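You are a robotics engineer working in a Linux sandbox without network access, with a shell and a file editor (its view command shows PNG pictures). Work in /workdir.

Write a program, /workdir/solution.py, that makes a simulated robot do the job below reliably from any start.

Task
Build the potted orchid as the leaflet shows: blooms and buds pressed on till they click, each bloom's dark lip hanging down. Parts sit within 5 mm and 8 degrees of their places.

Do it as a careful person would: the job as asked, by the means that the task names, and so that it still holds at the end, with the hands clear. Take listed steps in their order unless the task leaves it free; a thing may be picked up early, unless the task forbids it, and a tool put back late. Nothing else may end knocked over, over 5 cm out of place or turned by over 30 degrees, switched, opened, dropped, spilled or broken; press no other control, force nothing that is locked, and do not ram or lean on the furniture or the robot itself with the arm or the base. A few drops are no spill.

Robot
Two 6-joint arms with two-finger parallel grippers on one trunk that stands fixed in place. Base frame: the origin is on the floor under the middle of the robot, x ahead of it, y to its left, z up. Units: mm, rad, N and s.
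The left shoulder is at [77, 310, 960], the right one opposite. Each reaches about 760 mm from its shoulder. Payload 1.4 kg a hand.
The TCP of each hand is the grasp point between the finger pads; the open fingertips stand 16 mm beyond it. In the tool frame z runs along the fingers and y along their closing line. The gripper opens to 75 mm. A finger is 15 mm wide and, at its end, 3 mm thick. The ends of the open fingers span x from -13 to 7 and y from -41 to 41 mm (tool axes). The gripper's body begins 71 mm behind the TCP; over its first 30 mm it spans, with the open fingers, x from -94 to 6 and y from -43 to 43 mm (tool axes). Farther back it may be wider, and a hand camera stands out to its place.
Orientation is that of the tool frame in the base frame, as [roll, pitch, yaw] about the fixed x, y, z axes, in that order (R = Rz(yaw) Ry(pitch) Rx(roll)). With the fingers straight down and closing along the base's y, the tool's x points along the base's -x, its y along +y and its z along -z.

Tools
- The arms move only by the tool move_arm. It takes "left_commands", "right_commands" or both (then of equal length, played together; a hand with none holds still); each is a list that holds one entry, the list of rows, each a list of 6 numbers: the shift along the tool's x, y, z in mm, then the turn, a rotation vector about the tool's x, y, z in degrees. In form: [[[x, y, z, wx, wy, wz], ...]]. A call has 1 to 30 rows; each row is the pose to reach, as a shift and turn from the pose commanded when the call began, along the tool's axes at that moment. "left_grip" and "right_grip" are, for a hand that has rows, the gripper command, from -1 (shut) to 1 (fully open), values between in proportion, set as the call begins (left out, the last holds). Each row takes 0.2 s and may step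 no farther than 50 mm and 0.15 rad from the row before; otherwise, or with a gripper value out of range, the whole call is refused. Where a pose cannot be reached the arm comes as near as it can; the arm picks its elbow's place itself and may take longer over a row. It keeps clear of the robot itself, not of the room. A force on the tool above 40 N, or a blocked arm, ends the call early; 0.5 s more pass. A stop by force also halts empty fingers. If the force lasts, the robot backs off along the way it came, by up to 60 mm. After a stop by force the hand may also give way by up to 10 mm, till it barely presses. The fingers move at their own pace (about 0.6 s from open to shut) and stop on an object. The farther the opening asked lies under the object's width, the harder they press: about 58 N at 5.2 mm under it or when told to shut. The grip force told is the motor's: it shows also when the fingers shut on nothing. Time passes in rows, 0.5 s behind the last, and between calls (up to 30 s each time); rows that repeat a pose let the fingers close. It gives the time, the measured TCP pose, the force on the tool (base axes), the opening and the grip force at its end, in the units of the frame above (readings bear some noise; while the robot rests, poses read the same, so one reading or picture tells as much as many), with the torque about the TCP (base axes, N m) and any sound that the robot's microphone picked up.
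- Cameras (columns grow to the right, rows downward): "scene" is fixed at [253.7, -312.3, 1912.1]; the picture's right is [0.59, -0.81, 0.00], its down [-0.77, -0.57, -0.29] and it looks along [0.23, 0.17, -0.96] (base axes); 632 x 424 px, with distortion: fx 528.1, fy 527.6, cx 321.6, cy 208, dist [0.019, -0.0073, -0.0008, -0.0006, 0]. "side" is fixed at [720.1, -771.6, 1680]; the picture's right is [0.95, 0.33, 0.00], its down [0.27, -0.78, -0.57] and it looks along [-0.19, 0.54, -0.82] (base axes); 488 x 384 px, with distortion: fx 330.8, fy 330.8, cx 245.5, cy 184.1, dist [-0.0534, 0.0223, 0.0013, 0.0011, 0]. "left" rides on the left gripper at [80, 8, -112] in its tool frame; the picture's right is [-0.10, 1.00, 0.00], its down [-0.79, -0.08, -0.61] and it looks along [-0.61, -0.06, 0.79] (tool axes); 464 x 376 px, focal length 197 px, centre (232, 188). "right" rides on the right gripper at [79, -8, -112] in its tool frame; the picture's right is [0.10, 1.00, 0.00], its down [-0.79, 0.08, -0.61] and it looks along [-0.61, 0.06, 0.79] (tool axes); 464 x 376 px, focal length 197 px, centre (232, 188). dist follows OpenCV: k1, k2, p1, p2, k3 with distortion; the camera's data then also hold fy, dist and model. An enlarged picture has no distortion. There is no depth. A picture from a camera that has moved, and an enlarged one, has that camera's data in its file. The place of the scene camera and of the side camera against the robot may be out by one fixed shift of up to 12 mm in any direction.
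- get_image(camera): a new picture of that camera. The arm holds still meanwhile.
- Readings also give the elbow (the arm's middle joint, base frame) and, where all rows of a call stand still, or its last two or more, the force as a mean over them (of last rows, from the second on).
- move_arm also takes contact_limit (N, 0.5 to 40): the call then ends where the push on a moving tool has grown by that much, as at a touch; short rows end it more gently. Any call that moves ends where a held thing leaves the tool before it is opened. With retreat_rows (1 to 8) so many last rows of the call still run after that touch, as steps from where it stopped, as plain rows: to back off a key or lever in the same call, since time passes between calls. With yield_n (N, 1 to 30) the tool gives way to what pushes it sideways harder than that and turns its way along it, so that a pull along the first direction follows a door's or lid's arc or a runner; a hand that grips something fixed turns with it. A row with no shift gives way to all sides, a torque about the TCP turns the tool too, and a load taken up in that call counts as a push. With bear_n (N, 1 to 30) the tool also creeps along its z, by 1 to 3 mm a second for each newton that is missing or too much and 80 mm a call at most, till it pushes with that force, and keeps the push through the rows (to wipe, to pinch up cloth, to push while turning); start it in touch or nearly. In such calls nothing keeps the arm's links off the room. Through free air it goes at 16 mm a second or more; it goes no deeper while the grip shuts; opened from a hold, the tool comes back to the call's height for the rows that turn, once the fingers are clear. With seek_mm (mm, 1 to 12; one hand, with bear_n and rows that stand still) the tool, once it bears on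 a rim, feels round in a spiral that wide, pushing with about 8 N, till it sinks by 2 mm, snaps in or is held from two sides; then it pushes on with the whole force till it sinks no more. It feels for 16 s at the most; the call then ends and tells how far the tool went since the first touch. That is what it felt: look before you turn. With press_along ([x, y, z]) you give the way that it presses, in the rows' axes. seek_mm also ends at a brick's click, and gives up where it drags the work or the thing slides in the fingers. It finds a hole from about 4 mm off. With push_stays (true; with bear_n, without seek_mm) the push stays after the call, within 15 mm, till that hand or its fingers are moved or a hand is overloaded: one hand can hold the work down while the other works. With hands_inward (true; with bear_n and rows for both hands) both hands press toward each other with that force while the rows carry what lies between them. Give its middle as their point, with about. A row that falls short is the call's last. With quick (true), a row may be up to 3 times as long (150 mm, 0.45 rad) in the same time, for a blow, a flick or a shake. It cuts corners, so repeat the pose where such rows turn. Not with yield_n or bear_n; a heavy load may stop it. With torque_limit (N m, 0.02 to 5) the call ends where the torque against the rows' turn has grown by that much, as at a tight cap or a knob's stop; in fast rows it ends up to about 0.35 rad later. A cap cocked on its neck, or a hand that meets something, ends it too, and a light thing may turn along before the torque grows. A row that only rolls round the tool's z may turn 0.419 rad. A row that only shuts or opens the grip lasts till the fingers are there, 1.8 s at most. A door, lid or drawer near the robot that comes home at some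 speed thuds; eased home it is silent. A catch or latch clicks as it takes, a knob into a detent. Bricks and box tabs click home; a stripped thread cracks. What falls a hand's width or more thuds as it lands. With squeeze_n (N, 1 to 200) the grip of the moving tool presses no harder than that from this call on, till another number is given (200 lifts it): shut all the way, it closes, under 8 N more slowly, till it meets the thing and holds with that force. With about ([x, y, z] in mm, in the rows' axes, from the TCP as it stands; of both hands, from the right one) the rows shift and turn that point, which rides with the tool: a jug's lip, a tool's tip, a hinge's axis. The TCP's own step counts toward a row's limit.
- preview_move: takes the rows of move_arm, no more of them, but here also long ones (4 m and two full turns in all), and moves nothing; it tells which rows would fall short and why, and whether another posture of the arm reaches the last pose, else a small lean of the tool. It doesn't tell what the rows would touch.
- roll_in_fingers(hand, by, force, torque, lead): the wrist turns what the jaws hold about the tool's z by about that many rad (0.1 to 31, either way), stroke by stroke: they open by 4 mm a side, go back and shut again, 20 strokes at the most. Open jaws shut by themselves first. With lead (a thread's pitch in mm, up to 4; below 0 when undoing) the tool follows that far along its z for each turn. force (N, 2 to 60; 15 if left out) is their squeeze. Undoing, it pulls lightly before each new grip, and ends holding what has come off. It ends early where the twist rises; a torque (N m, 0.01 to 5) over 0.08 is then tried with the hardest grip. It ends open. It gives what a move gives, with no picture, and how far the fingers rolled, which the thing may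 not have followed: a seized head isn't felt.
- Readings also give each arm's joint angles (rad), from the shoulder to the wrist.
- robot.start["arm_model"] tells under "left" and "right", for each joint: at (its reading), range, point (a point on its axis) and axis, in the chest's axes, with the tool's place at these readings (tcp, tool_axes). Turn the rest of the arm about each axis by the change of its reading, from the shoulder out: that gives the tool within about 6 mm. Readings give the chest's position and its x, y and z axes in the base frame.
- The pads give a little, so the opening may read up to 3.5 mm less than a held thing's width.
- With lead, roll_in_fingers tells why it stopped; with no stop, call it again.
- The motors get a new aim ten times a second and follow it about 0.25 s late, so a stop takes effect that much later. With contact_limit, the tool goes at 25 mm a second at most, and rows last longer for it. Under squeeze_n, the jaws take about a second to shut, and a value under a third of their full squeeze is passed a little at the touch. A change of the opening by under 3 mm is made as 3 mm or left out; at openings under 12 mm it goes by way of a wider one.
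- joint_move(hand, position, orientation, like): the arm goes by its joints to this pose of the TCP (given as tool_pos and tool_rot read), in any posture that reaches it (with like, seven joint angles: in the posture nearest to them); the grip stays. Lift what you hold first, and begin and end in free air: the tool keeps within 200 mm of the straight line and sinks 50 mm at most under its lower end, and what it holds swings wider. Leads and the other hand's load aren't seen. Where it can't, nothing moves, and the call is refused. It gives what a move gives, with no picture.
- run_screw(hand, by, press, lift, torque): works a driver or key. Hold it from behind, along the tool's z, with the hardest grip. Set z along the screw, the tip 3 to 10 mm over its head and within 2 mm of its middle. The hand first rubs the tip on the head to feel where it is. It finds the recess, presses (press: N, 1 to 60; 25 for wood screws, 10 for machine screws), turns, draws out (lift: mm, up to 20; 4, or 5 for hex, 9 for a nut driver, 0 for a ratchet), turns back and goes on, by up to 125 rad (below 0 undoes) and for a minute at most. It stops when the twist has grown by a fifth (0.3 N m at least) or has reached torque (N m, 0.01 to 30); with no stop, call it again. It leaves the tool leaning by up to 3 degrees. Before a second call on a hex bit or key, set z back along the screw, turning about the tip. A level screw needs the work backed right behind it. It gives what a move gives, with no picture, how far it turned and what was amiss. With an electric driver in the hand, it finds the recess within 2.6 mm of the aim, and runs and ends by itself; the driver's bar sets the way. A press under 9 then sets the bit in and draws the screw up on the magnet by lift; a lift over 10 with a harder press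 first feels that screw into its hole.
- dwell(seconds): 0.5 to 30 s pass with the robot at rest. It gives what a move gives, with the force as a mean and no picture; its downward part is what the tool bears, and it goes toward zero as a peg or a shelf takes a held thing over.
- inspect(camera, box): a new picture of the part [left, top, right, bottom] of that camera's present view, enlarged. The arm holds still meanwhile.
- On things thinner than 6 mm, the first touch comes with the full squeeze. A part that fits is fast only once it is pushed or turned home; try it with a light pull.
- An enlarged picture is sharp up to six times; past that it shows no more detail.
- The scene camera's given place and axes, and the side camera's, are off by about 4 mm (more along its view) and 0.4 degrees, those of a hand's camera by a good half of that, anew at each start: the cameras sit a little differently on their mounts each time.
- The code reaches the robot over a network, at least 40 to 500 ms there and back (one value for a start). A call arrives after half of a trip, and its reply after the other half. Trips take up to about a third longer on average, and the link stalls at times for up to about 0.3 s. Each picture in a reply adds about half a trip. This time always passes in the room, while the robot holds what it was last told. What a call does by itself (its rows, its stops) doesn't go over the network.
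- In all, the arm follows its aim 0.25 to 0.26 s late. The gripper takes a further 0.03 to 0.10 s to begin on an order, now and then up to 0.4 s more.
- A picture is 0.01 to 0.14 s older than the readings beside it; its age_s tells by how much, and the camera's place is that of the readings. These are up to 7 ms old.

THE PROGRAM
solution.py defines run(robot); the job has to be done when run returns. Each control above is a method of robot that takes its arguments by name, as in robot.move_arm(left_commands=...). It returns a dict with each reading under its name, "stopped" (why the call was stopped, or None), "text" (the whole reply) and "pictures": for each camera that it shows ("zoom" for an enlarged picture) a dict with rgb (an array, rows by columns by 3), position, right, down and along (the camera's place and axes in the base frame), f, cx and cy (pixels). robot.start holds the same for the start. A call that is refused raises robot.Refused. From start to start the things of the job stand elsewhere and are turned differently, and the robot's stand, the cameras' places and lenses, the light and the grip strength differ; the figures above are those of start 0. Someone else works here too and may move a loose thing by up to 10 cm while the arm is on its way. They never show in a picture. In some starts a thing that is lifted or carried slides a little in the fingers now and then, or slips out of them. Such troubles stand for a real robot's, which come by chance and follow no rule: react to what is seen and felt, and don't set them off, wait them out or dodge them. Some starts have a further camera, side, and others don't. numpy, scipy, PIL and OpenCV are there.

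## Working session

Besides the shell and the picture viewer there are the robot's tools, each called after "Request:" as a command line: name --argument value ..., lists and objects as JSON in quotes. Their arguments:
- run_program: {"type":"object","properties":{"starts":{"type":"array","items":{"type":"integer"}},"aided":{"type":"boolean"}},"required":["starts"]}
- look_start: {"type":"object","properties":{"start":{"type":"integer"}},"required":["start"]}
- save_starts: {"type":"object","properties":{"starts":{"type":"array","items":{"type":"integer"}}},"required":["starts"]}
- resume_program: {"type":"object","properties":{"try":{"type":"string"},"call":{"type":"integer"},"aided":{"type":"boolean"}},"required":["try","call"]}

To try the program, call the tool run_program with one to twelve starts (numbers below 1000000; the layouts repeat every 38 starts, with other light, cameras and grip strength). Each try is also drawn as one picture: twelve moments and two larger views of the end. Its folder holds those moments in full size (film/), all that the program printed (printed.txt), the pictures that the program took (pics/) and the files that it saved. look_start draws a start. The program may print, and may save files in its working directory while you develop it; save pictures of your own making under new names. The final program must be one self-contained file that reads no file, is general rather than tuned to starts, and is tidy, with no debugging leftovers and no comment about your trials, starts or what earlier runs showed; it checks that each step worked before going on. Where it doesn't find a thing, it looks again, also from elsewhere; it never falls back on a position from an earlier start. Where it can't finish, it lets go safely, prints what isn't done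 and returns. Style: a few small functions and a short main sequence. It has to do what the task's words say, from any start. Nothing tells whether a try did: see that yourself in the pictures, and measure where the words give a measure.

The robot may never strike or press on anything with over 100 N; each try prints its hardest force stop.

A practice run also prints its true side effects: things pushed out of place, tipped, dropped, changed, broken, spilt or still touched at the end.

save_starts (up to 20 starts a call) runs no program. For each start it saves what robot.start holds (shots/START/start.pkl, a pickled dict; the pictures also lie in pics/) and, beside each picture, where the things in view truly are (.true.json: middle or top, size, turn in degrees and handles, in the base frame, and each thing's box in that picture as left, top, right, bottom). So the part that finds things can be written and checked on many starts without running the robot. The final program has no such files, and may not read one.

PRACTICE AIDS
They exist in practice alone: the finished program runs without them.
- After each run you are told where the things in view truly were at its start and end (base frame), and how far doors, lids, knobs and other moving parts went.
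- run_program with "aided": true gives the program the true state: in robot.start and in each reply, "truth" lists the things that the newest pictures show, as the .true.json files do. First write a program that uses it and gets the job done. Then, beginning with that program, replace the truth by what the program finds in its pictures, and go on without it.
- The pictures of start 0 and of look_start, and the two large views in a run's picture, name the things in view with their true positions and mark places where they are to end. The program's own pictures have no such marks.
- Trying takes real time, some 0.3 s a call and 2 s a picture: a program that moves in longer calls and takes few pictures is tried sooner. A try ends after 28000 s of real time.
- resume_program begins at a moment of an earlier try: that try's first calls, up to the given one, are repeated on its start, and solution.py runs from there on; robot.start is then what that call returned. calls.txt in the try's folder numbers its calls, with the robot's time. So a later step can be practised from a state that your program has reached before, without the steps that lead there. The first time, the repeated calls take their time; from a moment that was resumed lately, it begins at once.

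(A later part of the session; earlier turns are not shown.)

```bash
cd /workdir; cat dev/src/h_plan.py dev/src/i_look.py
```

```text
# ---------------------------------------------------------------- where the parts belong

class Seat:
    """A part's pose in the part that takes it. It goes in by depth against that part's z; the hand may leave it short by slack."""

    def __init__(self, kind, base, T, depth, slack):
        self.kind, self.base, self.T, self.depth, self.slack = kind, base, T, depth, slack
        self.variants = np.array([T @ turn(Z, roll) for roll in range(0, 360, 20 if kind == "bud" else 360)])

    def offset(self, thing, base):
        """How far a thing is out of this seat: across (mm), along (mm) and in angle (degrees)."""
        T = inv(base.T) @ thing.T
        miss = T[:3, 3] - self.T[:3, 3]
        return np.hypot(*miss[:2]), miss[2], angle(T[:3, 2], Z) if self.kind == "bud" else gap(T, self.T)[1]


def leaflet_steps():
    """The seats in the leaflet's order: long leaves, short leaves, then each spike with its blooms and its bud."""
    seats = [Seat(kind, "pot", turn(Z, heading) @ shift(out, 0, SOIL - LEAF_DEPTH), LEAF_DEPTH, 2)
             for kind, heading, out in (("long leaf", 90, 34), ("long leaf", -90, 34), ("short leaf", 0, 28), ("short leaf", 180, 28))]
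    for spike, y in ("tall spike", 14), ("short spike", -14):
        seats.append(Seat(spike, "pot", frame(-X, -Y, (0, y, SOIL - SPIKE_DEPTH)), SPIKE_DEPTH, 2))
        seats += [Seat("bloom" if root else "bud", spike, shift(x, y, COLLAR), PEG_TIP - COLLAR, 4.2) for x, y, root in PEGS[spike]]
    return seats


LEAF_DEPTH, SPIKE_DEPTH = 22.0, 35.0
SEATS = leaflet_steps()


def finished_plant(T):
    """The pot at T and all parts as they will sit in it."""
    parts = [Thing("pot", T)]
    for seat in SEATS:
        parts.append(Thing(seat.kind, seat.T, next(part for part in parts if part.kind == seat.base)))
    return parts


# ---------------------------------------------------------------- choosing grasps and places

BACK_OFF = 40.0  # mm from which the fingers come straight to a grasp
LIFT = 35.0 * Z
HOVER = 20.0  # mm short of its hole at which a part is first looked at
PINCH_ROOM = 18.0  # mm by which the fingers open wider than what they pinch
WEAK = 2.6  # the cost from which a grasp will do for carrying, but not for pushing a part home
POT_ROOM = 14.0  # mm kept free beside the pot's way


def grip_sites(kind):
    """Where the fingers can hold a thing: middle, closing direction, width, and how much less it is liked."""
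    if kind == "bloom":
        return [((0, 0, 13.5), (np.cos(a), np.sin(a), 0), 44.5, 0) for a in np.radians(range(0, 180, 10))]
    if kind == "bud":
        rolled = [(np.sin(a), np.cos(a), 0) for a in np.radians([0, 15, -15, 30, -30])]
        return [((0, 0, z), y, width, cost + abs(y[0])) for y in rolled for z, width, cost in ((17, 15.4, 0), (7, 10, 0.3))]
    if "leaf" in kind:
        rib, normal, half = BLADES[kind]
        return ([((0, 0, 33), Y, 14, 0), ((0, 0, 30), Y, 14, 0), ((0, 0, 31), X, 5, 0.3)] + [(rib[i], Y, 2 * half[i], WEAK) for i in (5, 6, 7)]
                + [(rib[i] + Y * side * (half[i] - 8), normal[i], 2.5, WEAK + i / 20) for i in (3, 5, 7) for side in (1, -1)])
    stem, sites = STEMS[kind], [((0, 39, 0), X, 10, 0.5)]
    for i in range(8, 130, 8):
        across = np.cross(unit(stem[i + 1] - stem[i - 1]), Z)
        sites += [(stem[i], across * np.cos(a) + Z * np.sin(a), 6, abs(i - 45) / 60 + abs(a)) for a in np.radians([0, 20, -20, 40, -40])]
    return sites + [((x, y, 2), (np.cos(a), np.sin(a), 0), 9.5, np.hypot(x, y) / 150)
                    for x, y, _ in PEGS[kind] for a in np.radians(range(0, 180, 15))]


class Grasps:
    """Tool poses in a thing's frame that hold it, with the fingers' width, their opening before and after, and a cost."""

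    def __init__(self, kind):
        rows = [(frame(y, X if abs(y[0]) < 0.9 else Z, c) @ turn(Z, a) @ turn(X, flip) @ shift(-1.5, 0, -depth), w, cost + (depth > 8) * 0.3)
                for c, y, w, cost in grip_sites(kind) for a in range(0, 360, 6) for flip in (90, -90) for depth in (11.5, 7)]
        T, width, cost = (np.array(v) for v in zip(*rows))
        tree, keep = cKDTree(MODELS[kind].skin(1.2)), np.flatnonzero((np.abs(T[:, 2, 2]) > 0.45) | (kind not in STEMS))
        for back, wider, least in (0, 1, -0.6), (0, 15, 2.5), (12, 15, 2.5), (25, 15, 2.5):
            parts = np.array_split(keep, len(keep) // 1000 + 1)
            keep = np.concatenate([k[gap_to(tree, carry(T[k] @ shift(z=-back), hand_balls(width[k] + wider)), 3).min(1) > least] for k in parts])
        self.T, self.width, self.cost = T[keep], width[keep], cost[keep]
        self.opening, self.release = self.width + 15, np.maximum(self.width + 9, 14)
        if kind == "bloom":
            self.cost += np.arccos(-self.T[:, 2, 2].clip(-1, 1))


grasps_of = functools.lru_cache(None)(Grasps)


class Station:
    """Poses, any of which will do, at which a hand takes or leaves a thing; the way out from there, and the obstacles."""

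    def __init__(self, poses, away, space, firm=False):
        self.poses, self.away, self.space, self.firm = np.reshape(poses, (-1, 4, 4)), away, space, firm

    def crowding(self, arm, poses, openings):
        """For tool poses there: a cost for lack of room, infinite where the hand can't come and go."""
        cost, left = np.zeros(len(poses)), np.arange(len(poses))
        for out, back, least in (0, 0, -2.6), (0, BACK_OFF, 4), (1, 0, 2), (0, 4, 0), (0, 18, 1.5), (0.5, 0, 1):
            if len(left) and (self.away.any() or not out):
                room = self.space.room(arm, shift(*out * self.away) @ poses[left] @ shift(z=-back), openings[left], enough=least + 4)
                cost[left] += np.where(room > least, (least + 4 - room) / 8, np.inf)
                left = left[room > least]
        return cost


def seat_station(table, seat, plant):
    """Where a hand leaves a part in its seat, on a plant built so far."""
    base, short = next(part for part in plant if part.kind == seat.base), seat.slack / 2
    return Station(base.T @ shift(z=short) @ seat.variants, base.T[:3, 2] * (seat.depth - short + HOVER), Space(table, plant), True)


def strain(arm, poses):
    """For tool poses: a cost for being near the end of the arm's reach, infinite beyond."""
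    margin = arm.kin.inverse(poses)[1].reshape(poses.shape[:-2])
    return np.where(margin > 0.05, 4 * np.maximum(0.3 - margin, 0), np.inf)


def rank(arm, cost, stops, wanted=1):
    """Costs of options that each take the hand to some stops (station, tool poses, openings), the cheapest few at least."""
    cost = cost + sum(strain(arm, poses) for _, poses, _ in stops)
    order, total = np.argsort(cost, kind="stable")[:np.isfinite(cost).sum()], np.full(len(cost), np.inf)
    for i in range(0, len(order), 100):
        part = order[i:i + 100]
        if (total < cost[part[0]] + 0.4).sum() >= wanted:
            break
        total[part] = cost[part]
        for station, poses, openings in stops:
            part = part[np.isfinite(total[part])]
            total[part] += station.crowding(arm, poses[part], np.broadcast_to(openings, len(cost))[part])
    return total


def rank_grasps(arm, kind, start=None, goal=None, wanted=1):
    """For each grasp, the cost of taking a thing at one station and of leaving it at another; either may be left out."""
    grasps, n = grasps_of(kind), len(goal.poses) if goal else 1
    k = np.tile(np.arange(len(grasps.T)), n)
    stops = [(start, start.poses @ grasps.T[k], grasps.opening[k])] if start else []
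    stops += [(goal, (goal.poses[:, None] @ grasps.T).reshape(-1, 4, 4), grasps.release[k])] if goal else []
    cost = np.where((grasps.cost >= WEAK) & bool(goal and goal.firm), np.inf, grasps.cost)
    return rank(arm, cost[k], stops, wanted).reshape(n, -1).min(0)


def cheapest(arms, costs):
    """Cost, arm and number of the best option, given a function that tells an arm's costs."""
    options = [(np.r_[costs(arm), np.inf], arm) for arm in arms]
    return min(((cost.min(), arm, cost.argmin()) for cost, arm in options), key=lambda option: option[0])


def best_grasp(cell, thing, goal, arms=None):
    start = Station(thing.T, LIFT * thing.loose, cell.space(without=[thing]))
    return cheapest(arms or cell.arms, lambda arm: rank_grasps(arm, thing.kind, start, goal))


def best_pose(cell, poses, cost, opening, space):
    """The arm and the one of some tool poses that suit best."""
    cost, arm, k = cheapest(cell.arms, lambda arm: rank(arm, cost, [(Station(poses, 0 * Z, space), poses, opening)]))
    if np.isinf(cost):
        raise Trouble("no hand gets to where it should press")
    return arm, poses[k]


def resting_places(cell, thing, shunned, rng):
    """Poses in which a thing could be laid down clear of all else, of the boards and of some shunned points."""
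    others = [t for t in cell.things if t is not thing and t.kind not in ("pad", "leaflet")]
    tree = cKDTree(np.concatenate([t.skin for t in others] + [shunned])[:, :2])
    paper = cKDTree(cell.all("leaflet")[0].skin)
    up, low, high = LAID[thing.kind], cell.table[0] + 40, (700, cell.table[1, 1] - 40)
    poses = np.array([shift(*rng.uniform(low, high), 0) @ level(up, rng.uniform(0, 360)) @ shift(*-thing.model.middle) for _ in range(6000)])
    points = apply(poses, thing.model.skin(9))
    points[..., 2] += TABLE - points[..., 2].min()
    free = inside(cell.table, points).min(1) > 25
    if "spike" not in thing.kind:
        free &= ground(cell.things, points, 6).max(1) == ground(cell.things, points, -6).min(1)
    free[free] = tree.query(points[free][..., :2], distance_upper_bound=20)[0].min(1) > 18
    free[free] = paper.query(points[free], distance_upper_bound=50)[0].min(1) > 45
    return np.array([settle(thing.kind, T, cell.things) for T in poses[free][:1200]]).reshape(-1, 4, 4)


def handiness(arm, places, kind, costs, rng):
    """For resting poses of one tilt: how well an arm gets there with some of the grasps that have a finite cost (0: not at all)."""
    grasps, which = grasps_of(kind), np.flatnonzero(np.isfinite(costs))
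    balls = carry(places[0] @ grasps.T[which], hand_balls(grasps.opening[which]))
    which = which[(balls[..., 2] - balls[..., 3]).min(1, initial=FAR) > apply(places[0], MODELS[kind].vertices)[:, 2].min() + 0.5]
    if not len(which):
        return np.zeros(len(places))
    which = which[np.argsort(costs[which] + rng.exponential(0.7, len(which)))[:70]]
    return np.exp(-costs[which] - 2 * strain(arm, places[:, None] @ grasps.T[which])).sum(1)


def find_stopover(cell, thing, goal, shunned=np.zeros((0, 3)), future=()):
    """A station to lay a thing down at, from which it can go on to a goal, or at least is easier to take. future: parts to come."""
    rng, kind = np.random.default_rng(cell.stopovers), thing.kind
    cell.stopovers += 1
    places = resting_places(cell, thing, np.concatenate([shunned] + [part.skin for part in future]), rng)
    if not len(places):
        raise Trouble(f"there is no room to lay down a {kind}")
    now, later = cell.space(without=[thing]), cell.space(without=[thing], more=future)
    start = Station(thing.T, LIFT, now)
    there = sum(handiness(arm, places, kind, rank_grasps(arm, kind, start, wanted=300), rng) for arm in cell.arms)
    for aim in goal, None:
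        costs = [rank_grasps(arm, kind, goal=aim, wanted=300) if aim else grasps_of(kind).cost for arm in cell.arms]
        score = np.minimum(there, 0.3) * np.sqrt(sum(handiness(arm, places, kind, cost, rng) for arm, cost in zip(cell.arms, costs)))
        for T in places[np.argsort(-score)[:min(15, (score > 0).sum())]]:
            stopover, onward = Station(T, LIFT, now), Station(T, LIFT, later)
            if all(cheapest(cell.arms, lambda arm: rank_grasps(arm, kind, a, b))[0] < np.inf for a, b in ((start, stopover), (onward, aim))):
                return stopover
    raise Trouble(f"no hand gets hold of a {kind}")


@functools.lru_cache(None)
def pinch_poses(kind):
    """Tool poses, in the frame of a bloom or bud on its peg, with a finger before it and one behind the peg; their costs and span."""
    top = MODELS[kind].vertices[:, 2].max() + 2
    rows = [(shift(z=top / 2 - 3.5) @ turn(Z, heading) @ turn(X, 90 + tilt) @ turn(Z, roll) @ shift(z=tilt / 20 - 11) @ turn(Z, flip) @ shift(-1.5),
             tilt / 12 + abs(roll) / 10) for heading in range(0, 360, 5) for tilt in (0, 7, 14) for roll in (0, -7, 7) for flip in (0, 180)]
    return *(np.array(v) for v in zip(*rows)), top + 7


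def clear_pinches(table, kind, T, rest):
    """The pinches of a part seated at T that keep the hand off the rest of the plant, and their costs."""
    poses, cost, span = pinch_poses(kind)
    poses, space = T @ poses, Space(table, rest)
    keep = np.flatnonzero(poses[:, 2, 2] < 0.2)
    for wider, back, least in (3, 0, -1), (PINCH_ROOM, 0, 1.5), (PINCH_ROOM, 16, 1.5), (PINCH_ROOM, 32, 2):
        keep = keep[space.clearance(carry(poses[keep] @ shift(z=-back), hand_balls(span + wider)), 3, False) > least] if len(keep) else keep
    return poses[keep], cost[keep]


def pot_path(start, end):
    """Poses on the pot's way to its place; the last stretch goes straight toward the robot."""
    before = shift(np.clip(start[0, 3] - end[0, 3], 0, 25)) @ end
    legs = [(A, B, int(max(np.array(gap(A, B)) / (5, 3))) + 1) for A, B in ((start, before), (before, end))]
    return np.array([between(A, B, (i + 1) / n) for A, B, n in legs for i in range(n)])


def pot_track(start, end):
    """Points that the pot's sides sweep over on its way."""
    sides = [apply(turn(Z, a), box([50.5], np.linspace(-50.5, 50.5, 15), [0])) for a in range(0, 360, 90)]
    return apply(pot_path(start, end), np.concatenate(sides)).reshape(-1, 3)


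def in_track(thing, track):
    return cKDTree(track[:, :2]).query(apply(thing.T, thing.model.skin(5))[:, :2], distance_upper_bound=POT_ROOM)[0].min() < POT_ROOM


def choose_pot_place(cell):
    """Where the pot can be dragged to so that the arms reach to pinch every peg, with few things in the way."""
    plant = finished_plant(shift(z=TABLE))
    pegs = [clear_pinches(cell.table, part.kind, part.T, plant[:i]) for i, part in enumerate(plant) if part.kind in ("bloom", "bud")]
    nearest = max([apply(rack.T, rack.model.vertices)[:, 0].max() for rack in cell.all("rack")] + [cell.table[0, 0] + 120]) + 58
    near = [t for t in cell.things if t.loose and np.linalg.norm(t.middle - cell.pot.middle) < 300 + t.model.radius]

    @functools.lru_cache(None)
    def reach(x, y, yaw):
        T = shift(x, y) @ turn(Z, yaw)
        return min(max((arm.kin.inverse(T @ poses)[1] - 0.03 * cost).max() for arm in cell.arms) for poses, cost in pegs)

    def merit(x, y, yaw):
        track = pot_track(cell.pot.T, shift(x, y, TABLE) @ turn(Z, yaw))
        if (ground(cell.things, track, 4) > TABLE).any():
            return -1
        effort = sum(0.02 + 0.04 * ("spike" in t.kind) for t in near if in_track(t, track)) + abs(y - cell.pot.T[1, 3]) / 1e4 + abs(yaw) / 1e3
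        return min(reach(x, y, yaw - 2.5), reach(x, y, yaw + 2.5), 0.2) - effort

    x, y, yaw = max(box(max(nearest, 430) + np.arange(0, 80, 18), range(-90, 50, 15), range(-10, 11, 5)), key=lambda place: merit(*place))
    return shift(x, y, TABLE) @ turn(Z, yaw)


# ---------------------------------------------------------------- looking closely

SURE, SEEN = 0.7, 0.42  # shares of a thing's outline that a picture has to bear out
STAND_OFF = 70.0


def coarse(view, factor):
    small = copy.copy(view)
    size = (view.shape[1] // factor, view.shape[0] // factor)
    whole = np.s_[:size[1] * factor, :size[0] * factor]
    small.rgb = cv2.resize(view.rgb[whole], size, interpolation=cv2.INTER_AREA)
    small.depth = cv2.resize(view.depth[whole], size, interpolation=cv2.INTER_NEAREST)
    small.f, small.centre, small.shape = view.f / factor, (view.centre + 0.5) / factor - 0.5, size[::-1]
    small.maps, small.blur = {}, 0.5
    return small


def refine(estimates):
    """Fit from coarse to fine."""
    sharp = [e.views for e in estimates]
    for e in estimates:
        e.views = [coarse(view, int(np.clip(round(view.scale(apply(e.T, e.model.middle)) / 1.6), 1, 6))) for view in e.views]
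    fit(estimates, (10, 7, 4))
    moved = [view.camera for view in estimates[0].views]
    for e, views in zip(estimates, sharp):
        e.views = views
    return fit(estimates, (8, 5, 4, 3), moved)


def other_guesses(cell, view, thing):
    """Poses worth trying for a thing that isn't quite where it was expected."""
    if isinstance(thing.parent, Arm):
        pads = thing.parent.T @ shift(z=9)
        return [slide(view, thing.model, pads @ turn(Y, pivot) @ inv(pads) @ thing.T, 18) for pivot in (0, -15, 15, -32, 32)]
    T = slide(view, thing.model, thing.T, 25)
    if not thing.loose:
        return [T]
    slid = apply(T, thing.model.middle)
    resting = guesses(view, [thing.kind], thing.middle, 30)[:4] if thing.kind not in STEMS else []
    return ([shift(*view.at_height(view.project(slid), thing.middle[2]) - slid) @ T]
            + [along_sight(view, kind, U, cell.things) for _, kind, U in resting])


def locate(cell, things, views):
    """Set the poses of things, bases first, from some views; tell whether they show them all."""
    found = refine(cell.estimates(things, views))
    if min(e.share for e in found) < SURE:
        starts = []
        for thing, first in zip(things, found):
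            poses = other_guesses(cell, cell.masked(views[0], thing), thing) if first.share < SURE else []
            others = [refine(cell.estimates([thing], views, [T]))[0] for T in poses]
            starts.append(max([first] + others, key=lambda e: e.share + 0.08 * (e is first)))
        if starts != found:
            found = refine(cell.estimates(things, views, [e.T for e in starts]))
    for thing, e in zip(things, found):
        if e.share > SEEN:
            thing.T = e.T
    return all(e.share > SEEN for e in found)


def look(cell, arms, things, point, radius):
    """Locate things near a point as the first arm has to reach them; a second camera tells how they lie to each other."""
    views = [cell.photo(arm, point, radius) for arm in arms]
    for view, doubt in zip(views, (0.2, 2)):
        view.doubt = view.doubt * doubt
    return locate(cell, things, views)


def examine(cell, arm, thing, P):
    """Locate a loose thing from aside and then from short of the tool pose P."""
    space, last = cell.space(), P @ shift(-8, 0, -STAND_OFF)
    focus = apply(P, 9 * Z) if thing.kind in STEMS else thing.middle
    qs, sights = cell.viewpoints(arm, focus, (15, 0, 110), space)
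    if not len(qs):
        raise Trouble(f"the {arm.side} camera can't get near a {thing.kind}")
    if space.room(arm, last[None], arm.width)[0] > 10:
        end, sight = arm.joints(last), unit(focus - (last @ arm.mount)[:3, 3])
    else:
        k = (travel(qs, arm.joints(P)) + 1000 * (sights[:, 2] > -0.6)).argmin()
        end, sight = qs[k], sights[k]
    cost = 0.3 * travel(qs, arm.q) + travel(qs, end) + 3000 * np.maximum(sights @ sight - 0.83, 0) + 2000 * np.maximum(sights[:, 2] + 0.6, 0)
    views = []
    for q in qs[cost.argmin()], end:
        cell.go(arm, q)
        views.insert(0, cell.photo(arm, focus, min(thing.model.radius + 18, 85)))
    if not locate(cell, [thing], views):
        cell.forget(thing)
        raise Trouble(f"a {thing.kind} isn't where it was")


def visible(eyes, points, balls):
    """The share of the points that each eye sees past the balls."""
    rays = eyes[:, None] - points
    offsets = balls[:, :3] - points[:, None]
    along = np.einsum("epk,pbk->epb", unit(rays), offsets)
    blocked = (along > 6) & (along < np.linalg.norm(rays, axis=2)[..., None]) & (np.sum(offsets ** 2, 2) - along ** 2 < (balls[:, 3] + 1) ** 2)
    return 1 - blocked.any(2).mean(1)


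def watch(cell, arm, points, axis, slant):
    """Bring a camera to where it sees some points past the other hand, at about that cosine to an axis. Tell if it got there."""
    worker, focus = cell.other(arm), points.mean(0)
    near = [t for t in cell.plant if np.linalg.norm(t.middle - focus) < t.model.radius + 80]
    balls = np.concatenate([worker.balls(worker.q)[0]] + [thing_balls(t.model, t.T, 2.5) for t in near])
    space, options = cell.around(arm), []
    for ahead in (90, 170, 280):
        qs, sights = cell.viewpoints(arm, focus, (15, 0, ahead), space, 20)
        steep, alike = np.abs(sights @ axis), np.abs(sights @ unit(focus - worker.eye[:3, 3]))
        askew = 1 - (unit(sights - np.outer(sights @ axis, axis)) @ worker.T[:3, 1]) ** 2
        options += zip(ahead / 250 + 3 * (steep - slant) ** 2 + alike ** 4 + askew ** 2 * bool(worker.held) + travel(qs, arm.q) / 1500, qs)
    options = sorted(options, key=lambda option: option[0])[:240]
    if not options:
        return False
    cost, qs = (np.array(v) for v in zip(*options))
    eyes = (arm.kin.chain(qs)[0] @ arm.mount)[:, :3, 3]
    cost += 4 - 4 * np.concatenate([visible(part, points, balls) for part in np.array_split(eyes, len(eyes) // 30 + 1)])
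    for q in qs[np.argsort(cost)[:12:5]]:
        with contextlib.suppress(Trouble):
            cell.go(arm, q, yields=False)
            return True
    return False


def search(cell):
    """Fold the arms back and find anew what lies on the table. What isn't seen is taken to lie where it was."""
    unseen = None
    for which in range(len(PARKS)):
        for arm in cell.arms:
            cell.park(arm, which)
        if unseen is None:
            unseen = [t for t in cell.things if t.loose or t.kind == "pot" and not cell.seated]
            cell.things = [t for t in cell.things if t not in unseen]
        cell.survey()
        if all(len(cell.all(kind)) == n for kind, n in COUNTS.items() if not unseen or kind not in FIXTURES):
            break
    for thing in unseen:
        alike = cell.all(thing.kind)
        if len(alike) < COUNTS[thing.kind] and all(np.linalg.norm(t.middle - thing.middle) > 30 for t in alike):
            cell.things.append(thing)


def sweep(cell, kind):
    """Look over the table with the hands' cameras, from the pot outward, until loose things of a kind turn up."""
    spots = box(cell.table[0, 0] + np.array([80, 250, 420]), np.linspace(cell.table[0, 1] + 90, cell.table[1, 1] - 90, 7), [TABLE])
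    for spot in spots[np.argsort(np.linalg.norm(spots - cell.pot.middle, axis=1))]:
        arm = cell.arms[int(spot[1] < 0)]
        qs, sights = cell.viewpoints(arm, spot, (70, 0, 230), cell.space(), 30)
        if len(qs):
            cell.go(arm, qs[(sights[:, 2] + travel(qs, arm.q) / 5000).argmin()])
            find_things(cell.photo(arm, spot, 130), cell.things, cell.table)
        found = [t for t in cell.all(kind) if t.loose]
        if found:
            return found
    raise Trouble(f"no {kind} is left on the table")
```

```bash
cd /workdir; cat dev/src/j_hand.py dev/src/k_main.py dev/hook.py dev/debug.py dev/lg.sh dev/build.sh
```

```text
# ---------------------------------------------------------------- taking things and laying them down

GRIP_FORCES = {"bloom": 20, "bud": 25, "long leaf": 35, "short leaf": 35, "tall spike": 45, "short spike": 45}


def come_in(arm, P):
    """Bring the fingers from their back-off to the tool pose P."""
    arm.approach(P @ shift(z=-20), -12 * P[:3, 2], 1.3, 10 * Z, 3)
    arm.enter(P, P[:3, 2])


def grasp(cell, arm, thing, k):
    """Shut the fingers on a thing with one of its grasps."""
    grasps = grasps_of(thing.kind)
    P = thing.T @ grasps.T[k]
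    arm.grip(grasps.opening[k])
    cell.go(arm, arm.joints(P @ shift(z=-BACK_OFF)))
    come_in(arm, P)
    arm.grip(0, GRIP_FORCES[thing.kind])
    if not -7 < arm.width - grasps.width[k] < 4:
        arm.grip(grasps.opening[k])
        arm.back_off(BACK_OFF)
        raise Trouble(f"the fingers missed a {thing.kind}")
    arm.take(thing)
    thing.local = shift(y=-apply(thing.local, apply(grasps.T[k], 9 * Z))[1]) @ thing.local


def check_hold(cell, arm):
    """See how the thing lies in the hand, or that it is gone."""
    thing = arm.held
    if not look(cell, [arm], [thing], apply(arm.T, 12 * Z), min(thing.model.radius + 18, 70)):
        arm.let_go(arm.width + 15)
        cell.forget(thing)
        raise Trouble(f"a {thing.kind} isn't in the hand")


def pick_up(cell, thing, goal):
    """Lift a thing with a grasp that suits a goal. Return the arm, or None if a close look shows that there is no such grasp."""
    cost, arm, k = best_grasp(cell, thing, goal)
    if cost < np.inf:
        examine(cell, arm, thing, thing.T @ grasps_of(thing.kind).T[k])
        cost, arm, k = best_grasp(cell, thing, goal, [arm])
    if cost == np.inf:
        return None
    grasp(cell, arm, thing, k)
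    arm.straight(shift(*LIFT) @ arm.aim, 5.0)
    check_hold(cell, arm)
    return arm


def release(cell, arm, base=None):
    """Open as far as there is room, and draw back."""
    openings = np.maximum(arm.width + np.array([20, 16, 11]), 14)
    room = cell.space().clearance(carry(np.tile(arm.T, (3, 1, 1)), hand_balls(openings)), 2, False)
    arm.let_go(openings[room.argmax()], base)
    arm.back_off(BACK_OFF)


def lay_down(cell, arm, T):
    """Lay the held thing down at a pose, or as near above it as the hand can go."""
    cell.go(arm, arm.joints(shift(*LIFT) @ T @ inv(arm.held.local)))
    check_hold(cell, arm)
    P = T @ inv(arm.held.local)
    balls = carry(P[None], hand_balls(arm.width + 12))[0]
    sunk = (ground(cell.things, balls[:, :3]) + balls[:, 3] - balls[:, 2]).max()
    arm.enter(shift(z=max(sunk, 0) + 0.5) @ P, -Z)
    release(cell, arm)


def move_aside(cell, thing, goal, *limits):
    """Lay a thing down where it is easier to take on to a goal."""
    stopover = find_stopover(cell, thing, goal, *limits)
    arm = pick_up(cell, thing, stopover)
    if arm:
        lay_down(cell, arm, stopover.poses[0])


def fetch(cell, kind, goal):
    """Take a loose thing of a kind so that it can go to a goal, by way of stopovers if need be. Return the arm."""
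    for _ in range(6):
        things = [t for t in cell.all(kind) if t.loose] or sweep(cell, kind)
        costs = [best_grasp(cell, t, goal)[0] + np.linalg.norm(t.middle - goal.poses[0, :3, 3]) / 600 for t in things]
        if min(costs) < np.inf:
            arm = pick_up(cell, things[np.argmin(costs)], goal)
            if arm:
                return arm
        else:
            move_aside(cell, min(things, key=lambda t: best_grasp(cell, t, None)[0]), goal)
    raise Trouble(f"no grasp takes a {kind} to its place")


# ---------------------------------------------------------------- moving the pot

POT_GRIPS = [(shift(z=SOIL - 5) @ turn(Z, yaw) @ turn(Y, 180 - tilt) @ shift(-1, 0, -15), 53.5 if yaw % 180 else 65.5)
             for yaw in range(0, 360, 90) for tilt in range(-5, 46, 10)]  # fingertips in two opposite slots, and their opening


def clear_away(cell, place, track):
    """Move aside what lies in the pot's track, or without a track, what would be out of reach beside the plant."""
    plant = finished_plant(place)
    for thing in [t for t in cell.things if t.loose]:
        last = max(i for i, seat in enumerate(SEATS) if seat.kind == thing.kind)
        future = plant[:last + 1]
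        for _ in range(3):
            later = Station(thing.T, LIFT, cell.space(without=[thing], more=future))
            if len(track):
                if not in_track(thing, track):
                    break
            elif cheapest(cell.arms, lambda arm: rank_grasps(arm, thing.kind, later))[0] < np.inf:
                break
            move_aside(cell, thing, seat_station(cell.table, SEATS[last], future), track, future)


def choose_pot_grip(cell, path):
    """The arm, grip and opening that take the pot farthest along a path, and that part of the path."""
    space, options = cell.space(without=[cell.pot]), []
    for arm in cell.arms:
        for grip, opening in POT_GRIPS:
            poses = np.r_[[shift(z=30) @ cell.pot.T, cell.pot.T], path] @ grip
            margin = np.where(space.room(arm, poses, opening) > 8, arm.kin.inverse(poses)[1], 0)
            n = np.r_[margin > 0.08, False].argmin()
            options.append((n + margin[:n].min(initial=1), arm, grip, opening, path[:max(n - 2, 0)]))
    _, arm, grip, opening, stretch = max(options, key=lambda option: option[0])
    if not len(stretch):
        raise Trouble("no hand can move the pot")
    return arm, grip, opening, stretch


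def sight_soil(cell, arms):
    if not look(cell, arms, [cell.pot], apply(cell.pot.T, SOIL * Z), 70):
        raise Trouble("the pot isn't where it was")


def drag_pot(cell, path):
    """Hook the fingertips into two slots, and slide the pot along a path as far as that grip allows."""
    pot = cell.pot
    arm, grip, opening, path = choose_pot_grip(cell, path)
    cell.park(cell.other(arm))
    arm.grip(opening)
    cell.go(arm, arm.joints(shift(z=28) @ pot.T @ grip))
    for height in 14, 9:
        sight_soil(cell, [arm])
        arm.approach(shift(z=height) @ pot.T @ grip, 10 * Z, 0.8, 15 * Z, 3)
    try:
        arm.enter(pot.T @ grip, -Z)
        arm.grip(0, 40)
        if abs(arm.width - opening + 3.5) > 2.5:
            raise Trouble("the fingertips missed the pot's slots")
        held = inv(arm.T) @ pot.T
        arm.follow(arm.joints(shift(z=2) @ path @ inv(held)))
        for _ in range(5):
            pot.T = settle("pot", frame(Z, (arm.T @ held)[:3, 0], (arm.T @ held)[:3, 3]), [])
            sight_soil(cell, [arm])
            held, behind = inv(arm.T) @ pot.T, twist(inv(pot.T) @ path[-1]) * [1, 1, 0, 0, 0, 1]
            if np.hypot(*behind[:2]) < 3 and abs(behind[5]) < 0.025:
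                break
            arm.straight(pot.T @ untwist(0.9 * behind) @ inv(pot.T) @ arm.aim, 3.0)
    finally:
        arm.straight(arm.T)
        arm.grip(opening)
        arm.straight(shift(z=35) @ arm.aim, 5.0)
    sight_soil(cell, [arm])


def place_pot(cell):
    """Bring the pot to where both hands can work on the whole plant."""
    place = choose_pot_place(cell)
    clear_away(cell, place, pot_track(cell.pot.T, place))
    for _ in range(5):
        if np.less(gap(cell.pot.T, place), (7, 3)).all():
            return
        drag_pot(cell, pot_path(cell.pot.T, place))
    raise Trouble("the pot doesn't get to its place")


# ---------------------------------------------------------------- putting parts in

def mouth(seat, base):
    """The frame at which a part first meets its seat; z is the way out."""
    return base.T @ shift(*seat.T[:3, 3] + seat.depth * Z)


def watch_seat(cell, arm, seat):
    M = mouth(seat, cell.one(seat.base))
    heights, slant = ([4, 22], 0.6) if seat.base == "pot" else ([-6, 7], 0.1)
    return watch(cell, arm, apply(M, box([-4, 4], [-4, 4], heights)), M[:3, 2], slant)


def sight_seat(cell, arms, seat, thing):
    """Locate a part and what takes it; tell whether both are seen."""
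    base = cell.one(seat.base)
    point = (mouth(seat, base)[:3, 3] + (thing.T[:3, 3] if seat.base == "pot" else thing.middle)) / 2
    return look(cell, arms, [base, thing], point + (12 * Z if seat.base == "pot" else 0), 75 if seat.base == "pot" else 48)


def choose_variant(cell, arm, seat):
    """The way round in which the held part goes into its seat most easily."""
    base, space = cell.one(seat.base), cell.space()
    poses = [base.T @ shift(z=height) @ seat.variants @ inv(arm.held.local) for height in (seat.slack, seat.depth + HOVER)]
    room = np.minimum(*[space.room(arm, T, arm.width + 11, enough=8) for T in poses])
    merit = room - 2 * np.minimum(strain(arm, poses[0]), 2) - travel(arm.kin.inverse(poses[1])[0], arm.q) / 400
    if room[merit.argmax()] < -3:
        raise Trouble(f"the {seat.kind} lies badly in the hand")
    return seat.variants[merit.argmax()]


def trial_pose(base, variant, misses):
    """A part's seated pose; after misses, one that is a little aside, each time another way."""
    return base.T @ shift(*turn(Z, 137 * misses)[:3, 0] * min(0.4 * misses, 1.6)) @ variant


def work_in(cell, arms, seat, variant):
    """Work the held part into its seat by short pushes, looking after each. Where it catches, try again a little aside."""
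    arm, thing, base, firm = arms[0], arms[0].held, cell.one(seat.base), seat.base == "pot"
    last, stuck, pushes, misses = np.inf, 0, 0, 0
    for _ in range(30):
        if not sight_seat(cell, arms, seat, thing):
            raise Trouble(f"the {seat.kind} or the {seat.base} isn't seen at the seat")
        across, along, degrees = seat.offset(thing, base)
        stuck, last, inside_by = stuck + 1 if along > last - 0.7 else 0, along, seat.depth - along
        way, goal, to_tool = base.T[:3, 2], trial_pose(base, variant, misses), inv(thing.local)
        astray = np.linalg.norm(np.cross(goal[:3, 3] - thing.T[:3, 3], way))
        if along < seat.slack and across < (5 if firm else 3) and degrees < 4.5 + stuck or inside_by > 15 and stuck > 2:
            return
        if firm and inside_by > 5.5 and across < 5:
            goal[:3, 3] = apply(thing.T, variant[2, :3] * inside_by / 2) - way * (inside_by / 2 + min(along + 3, 14))
            arm.wiggle(goal @ to_tool, -way, 1.2, 3.0 * stuck + 2 * (along < 8))
        elif pushes < 3 and inside_by > -6 and astray < (3 if pushes else 1.5) and degrees < 4 + pushes:
            step = 4.5 + (0 if firm else 1.5 * pushes) - min(inside_by, 0)
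            arm.wiggle(shift(*way * max(along - step, -1 - 2 * stuck)) @ goal @ to_tool, -way, 1.2 + 0.3 * pushes, 4.0 * pushes * firm)
            pushes += 1
        else:
            misses, pushes, last = misses + (pushes > 0), 0, np.inf
            arm.approach(shift(*way * (seat.depth + 2)) @ trial_pose(base, variant, misses) @ to_tool, 10 * way, 0.7, thing.local[:3, 3], 3)
    raise Trouble(f"the {seat.kind} doesn't go in")


def put_in(cell, arm, seat, engaged=False):
    """Take the held part to its seat, unless it is engaged there already; work it in while the other camera watches, and let go."""
    thing, base, helper = arm.held, cell.one(seat.base), cell.other(arm)
    variant = choose_variant(cell, arm, seat)
    if not engaged:
        cell.go(arm, arm.joints(base.T @ shift(z=seat.depth + HOVER) @ variant @ inv(thing.local)))
    arms = [arm, helper] if watch_seat(cell, helper, seat) else [arm]
    try:
        work_in(cell, arms, seat, variant)
    except Trouble:
        arm.straight(shift(*base.T[:3, 2] * max(seat.depth + HOVER - seat.offset(thing, base)[1], 0)) @ arm.aim)
        raise
    arm.relax()
    release(cell, arm, base)
    thing.local[:2, 3] = seat.T[:2, 3]
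    cell.seated[seat] = thing
    return arms


def check_seat(cell, arms, seat):
    """How far a part is out of its seat (across, along, degrees), seen from where the cameras are or else from elsewhere."""
    thing = cell.seated[seat]
    for arm in None, *cell.arms:
        if arm is None or watch_seat(cell, arm, seat):
            if sight_seat(cell, [arm] if arm else arms, seat, thing):
                offset = seat.offset(thing, thing.parent)
                if offset[0] < 5 and offset[1] < seat.depth:
                    return offset
    cell.forget(thing)
    raise Trouble(f"the {seat.kind} isn't in its seat")


def regrip(cell, seat):
    """Take hold of a part that sits askew or short, and work it in again."""
    thing = cell.seated[seat]
    cost, arm, k = best_grasp(cell, thing, None)
    if cost == np.inf:
        raise Trouble(f"no hand gets at the {seat.kind} in its seat")
    source = arm.source
    grasp(cell, arm, thing, k)
    arm.source = source
    del cell.seated[seat]
    return put_in(cell, arm, seat, engaged=True)


def pinch(cell, seat, effort):
    """Squeeze a bloom or bud onto its peg, harder and harder till it clicks. Return the arm, and whether the click was heard."""
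    thing = cell.seated[seat]
    spike, opening = thing.parent, pinch_poses(seat.kind)[2] + PINCH_ROOM
    poses, cost = clear_pinches(cell.table, seat.kind, spike.T @ seat.T, [t for t in cell.plant if t is not thing])
    arm, P = best_pose(cell, poses, cost + effort * np.random.default_rng(effort).random(len(cost)), opening, cell.space())
    on_spike = inv(spike.T) @ P
    arm.grip(opening)
    cell.go(arm, arm.joints(P @ shift(z=-BACK_OFF)))
    sight_seat(cell, [arm], seat, thing)
    come_in(arm, spike.T @ on_spike)
    arm.heard = ""
    for force in 34, 45, 58:
        if "snap" not in arm.heard:
            arm.grip(0, force)
    clicked = "snap" in arm.heard
    arm.grip(opening)
    arm.back_off(BACK_OFF)
    if clicked:
        thing.local = shift(z=-seat.offset(thing, spike)[1]) @ thing.local
    return [arm], clicked


# ---------------------------------------------------------------- the job

def prepare(cell):
    for arm in cell.arms:
        arm.follow(paced([arm.q, PARKS[0]]), 0.2)
    search(cell)


def build_step(cell, seat):
    """Put a part into its seat, and see to it till it is home and straight."""
    arms, clicked = cell.arms[:1], False
    if seat not in cell.seated:
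        arms = put_in(cell, fetch(cell, seat.kind, seat_station(cell.table, seat, cell.plant)), seat)
    for effort in range(5):
        _, along, degrees = check_seat(cell, arms, seat)
        if degrees > 7.5 or along > 3.5 and seat.base == "pot":
            arms = regrip(cell, seat)
        elif seat.base != "pot" and not clicked and (effort < 2 or along > 1.2):
            arms, clicked = pinch(cell, seat, effort)
        else:
            cell.done.add(seat)
            return
    raise Trouble(f"the {seat.kind} doesn't sit right")


def recover(cell):
    """After a step has gone wrong: put back what a hand still holds, and see where things are now."""
    for arm in cell.arms:
        if arm.held:
            with contextlib.suppress(Trouble):
                check_hold(cell, arm)
                lay_down(cell, arm, arm.source)
    search(cell)


def attempt(cell, step, *details, tries=4):
    """Do a step, starting it afresh if it goes wrong. Tell whether it was done."""
    for i in range(tries):
        try:
            if i or any(arm.held for arm in cell.arms):
                recover(cell)
            step(cell, *details)
            return True
        except (Trouble, cell.robot.Refused) as trouble:
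            print(f"{step.__name__}: {trouble}")
    return False


def make_room(cell):
    clear_away(cell, cell.pot.T, np.zeros((0, 3)))


def withdraw(cell):
    for arm in cell.arms:
        cell.park(arm)


def run(robot):
    cell = Cell(robot)
    prepare(cell)
    if attempt(cell, calibrate):
        attempt(cell, place_pot)
        attempt(cell, make_room, tries=2)
        for seat in SEATS:
            if any(part.kind == seat.base for part in cell.plant):
                attempt(cell, build_step, seat)
    attempt(cell, withdraw)
    undone = [f"{seat.kind} on the {seat.base}" for seat in SEATS if seat not in cell.done]
    print("Not done: " + ", ".join(undone) if undone else "The orchid is built.")


DEPTH=[0]
def brief(a):
    if isinstance(a,Arm): return a.side
    if isinstance(a,Thing): return '%s@%s'%(a.kind,a.middle.round().astype(int))
    if isinstance(a,Seat): return '#%d %s'%(SEATS.index(a),a.kind)
    if isinstance(a,(list,tuple)) and len(a)<4: return '['+','.join(filter(None,map(brief,a)))+']'
    if isinstance(a,(str,int,bool,np.integer,np.bool_)): return str(a)
    if isinstance(a,float): return '%.1f'%a
    if isinstance(a,np.ndarray) and a.shape==(4,4): return 'T%s'%a[:3,3].round()
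    if isinstance(a,Station): return 'S%s'%a.poses[0,:3,3].round()
    return ''
def note(*a): print(' '*DEPTH[0]+'[%d|%d]'%(R[0].n,R[0].last['t']),*a)
def traced(name,result=False):
    f=globals()[name]
    @functools.wraps(f)
    def g(*a,**k):
        note(name,*filter(None,map(brief,a))); DEPTH[0]+=1; c=time.process_time()
        try:
            r=f(*a,**k)
            if result: note('->',brief(r),'cpu %.1f'%(time.process_time()-c))
            return r
        except Trouble as e:
            if not getattr(e,'told',0): note('TROUBLE',e); e.told=1
            raise
        finally: DEPTH[0]-=1
    globals()[name]=g
for _n in 'calibrate place_pot make_room build_step recover search sweep examine grasp check_hold lay_down move_aside drag_pot put_in regrip release'.split(): traced(_n)
for _n in 'choose_pot_place find_stopover pinch check_seat watch'.split(): traced(_n,True)
_refine=refine; LAST=[None]
def refine(estimates):
    LAST[0]=_refine(estimates); return LAST[0]
_locate=locate
def locate(cell,things,views):
    before=[t.T for t in things]; name='f%04d'%R[0].n
    if KEEP:
        with open(name+'.pk','wb') as f: _P(f).dump(([(t.kind,t.T,brief(t.parent)) for t in cell.things],[cell.things.index(t) for t in things],[(np.clip(v.rgb*120,0,255).astype(np.uint8),v.f,v.centre,v.camera,v.depth.astype(np.float16),v.doubt) for v in views],[(a.T,a.width) for a in cell.arms]))
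    ok=_locate(cell,things,views); es=cell.estimates(things,views)
    last=LAST[0] if len(LAST[0])==len(things) and ok and np.allclose(LAST[0][0].T,things[0].T) else fit(es,(3,))
    save_fit(last,name)
    note('locate',ok,*['%s %.2f %s'%(t.kind,e.share,rel(b,t.T).round(1)) for t,e,b in zip(things,last,before)])
    return ok
KEEP=False
_offset=Seat.offset
def _off(s,thing,base):
    r=_offset(s,thing,base); note('   offset %.1f %.1f %.1fdeg'%r,rel(base.T@s.T,thing.T).round(1)); return r
Seat.offset=_off
_grip=Arm.grip
def _g(s,width,force=200):
    _grip(s,width,force)
    if not width: note('shut',s.side,force,'N width',s.width)
Arm.grip=_g
def _moved(name):
    f=getattr(Arm,name)
    def g(s,T,*a,**k):
        f(s,T,*a,**k); note(name,s.side,a[2:3] if name=='wiggle' else '','miss',(s.T[:3,3]-T[:3,3]).round(1),'%.1fdeg'%gap(s.T,T)[1],'F',R[0].last[s.side+'_contact_force'])
    setattr(Arm,name,g)
for _n in 'approach wiggle enter'.split(): _moved(_n)
_take=Arm.take
def _t(s,thing):
    _take(s,thing); note('take',s.side,thing.kind,'tcp in thing',inv(thing.local)[:3,3].round(1),'z',inv(thing.local)[:3,2],'y',inv(thing.local)[:3,1],'tilt %.0f'%angle(s.T[:3,2],-Z))
Arm.take=_t
_attempt=attempt
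def attempt(cell,step,*details,**k):
    checkpoint(cell,'c_'+step.__name__+''.join('%02d'%SEATS.index(d) for d in details))
    return _attempt(cell,step,*details,**k)
def guarded(f,*a):
    try: f(*a)
    except Exception: print(traceback.format_exc()); say(traceback.format_exc()[-600:])
    say('calls',R[0].n,'t',R[0].last['t'],'pics',R[0].pics,'cpu',round(time.process_time()),'real',round(time.time()-T00))
_run=run
def run(robot): guarded(_run,Counted(robot))
LIMIT=dict(troubles=4,real=2700,seen=0)
_recover=recover
def recover(cell):
    LIMIT['seen']+=1
    if LIMIT['seen']>LIMIT['troubles']: raise RuntimeError('too many troubles')
    _recover(cell)
_attempt2=attempt
def attempt(cell,step,*details,**k):
    if time.time()-T00>LIMIT['real']: checkpoint(cell,'c_end'); raise RuntimeError('time')
    return _attempt2(cell,step,*details,**k)
TRACE=[]
_send=Arm.send
def _s(s,poses,**k):
    try: _send(s,poses,**k)
    finally: TRACE.append((R[0].n,s.side,s.nominal.inverse(np.array(poses))[0].astype(np.float32),s.read,s.width,R[0].last[s.side+'_contact_force']))
Arm.send=_s
_guarded=guarded
def guarded(f,*a):
    _guarded(f,*a); pickle.dump(TRACE,open('trace.pkl','wb'))


# ================= dev only
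import pickle,time,json,os,traceback
from PIL import Image
np.set_printoptions(precision=2,suppress=True,linewidth=200)
say=print
def print(*a,**k):
    with open('log.txt','a') as f: say(*a,**k,file=f)
class Counted:
    def __init__(s,robot,n=0): s.r=robot; s.n=n; s.start=robot.start; s.Refused=robot.Refused; s.truth=robot.start.get('truth'); s.last=robot.start; s.pics=0; R[0]=s
    def __getattr__(s,name):
        def f(**k):
            r=getattr(s.r,name)(**k); s.n+=1; s.last=r if 't' in r and name!='inspect' else s.last; s.pics+=name=='inspect'
            if r.get('truth') and r['pictures']: s.truth=r['truth']
            for line in r['text'].split('\n'):
                if name!='inspect' and not line.startswith(('t:','left_','right_','chest')) and 'joints allow' not in line and line.strip(): print('  [%d] TXT'%s.n,line[:200])
            return r
        return f
R=[None]
class _P(pickle.Pickler):
    def persistent_id(s,o):
        if isinstance(o,type) and globals().get(o.__name__) is o and not o.__module__.startswith(('scipy','numpy','PIL')): return ('c',o.__name__)
        if isinstance(o,Counted): return ('r',0)
        if isinstance(o,Model):
            for k,m in MODELS.items():
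                if m is o: return ('m',k)
        if isinstance(o,Seat): return ('s',SEATS.index(o))
def checkpoint(cell,name,extra=None):
    cell.extra=extra; cell.n=cell.robot.n; lenses=cell.lenses
    cell.lenses={k:dict(v,rgb=np.zeros((*v['rgb'].shape[:2],0),np.uint8)) for k,v in lenses.items()}
    with open(name+'.pkl','wb') as f: _P(f).dump(cell)
    cell.lenses=lenses
    print('CHECKPOINT',name,'call',cell.n,'t',round(cell.robot.last['t']),'pics',cell.robot.pics,'cpu',round(time.process_time()),'real',round(time.time()-T00))
T00=time.time()
def restore(path,robot=None):
    r=robot and Counted(robot)
    class U(pickle.Unpickler):
        def persistent_load(s,p): return globals()[p[1]] if p[0]=='c' else r if p[0]=='r' else MODELS[p[1]] if p[0]=='m' else SEATS[p[1]]
    cell=U(open(path,'rb')).load()
    if r: r.n=cell.n
    return cell
def overlay(estimates,j):
    view=estimates[0].views[j]; img=np.clip(view.rgb*150,0,255).astype(np.uint8).copy()
    for e,col in zip(estimates,((255,255,0),(0,255,255),(255,0,0))):
        a,n,c=outline(e.views[j],e.model,e.T,4)
        for x,y in np.round(e.views[j].project(apply(e.T,a))).astype(int):
            if 0<=x<img.shape[1] and 0<=y<img.shape[0]: img[y,x]=col
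    cv2.putText(img,' '.join('%.2f'%e.share for e in estimates),(3,14),0,0.5,(255,255,0),1)
    return img
def save_fit(estimates,name):
    ims=[overlay(estimates,j) for j in range(len(estimates[0].views))]; h=max(i.shape[0] for i in ims)
    Image.fromarray(np.concatenate([np.pad(i,((0,h-i.shape[0]),(0,0),(0,0))) for i in ims],1)).save(name+'.jpg',quality=85)
def rel(A,B): return twist(inv(A)@B)*[1,1,1,57.3,57.3,57.3]
def snap(cell,arm,point,radius,name):
    v=cell.photo(arm,point,radius); Image.fromarray(np.clip(v.rgb*150,0,255).astype(np.uint8)).save(name+'.jpg',quality=88); return v
#!/bin/bash
# compact log: dev/lg.sh RUN_DIR [from-regex]
awk -v pat="${2:-.}" '$0~pat{f=1} f' /workdir/runs/$1/log.txt | sed 's/^ *//' | awk '
/offset/{printf "(%s %s %s) ", $3,$4,$5; next}
/approach/{printf "A "; next}
/wiggle/{f=$4; gsub(/[(),]|np.float64/,"",f); printf "W%s ", (f+0>0?f+0:""); next}
/ enter /{printf "E "; next}
/locate True/{next}
/check_hold|release|watch|-> True|-> T\[|-> S\[|choose_pot|find_stop| grasp |check_seat|-> \[[0-9-]/{next}
/ shut /{printf "shut%s=%s ",$4,$7; next}
/ take /{sub(/tcp in thing/,""); printf "%s ",$0; next}
/CHECKPOINT/{printf "\n# %s call %s t %s real %s", $2,$4,$6,$12; next}
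/build_step #|Traceback|  File|^File|\^\^|~~/{next}
/TXT/{printf "<%s %s %s %s> ",$3,$4,$5,$6; next}
/examine|put_in/{printf "%s %s %s ",$1,$2,$3; next}
{printf "\n%s ", substr($0,1,140)}'; echo
#!/bin/bash
cd /workdir; cat dev/src/*.py > solution.py
if [ -n "$1" ]; then cat dev/debug.py >> solution.py; for f in "$@"; do cat dev/$f.py >> solution.py; done; fi
python -m py_compile solution.py
```

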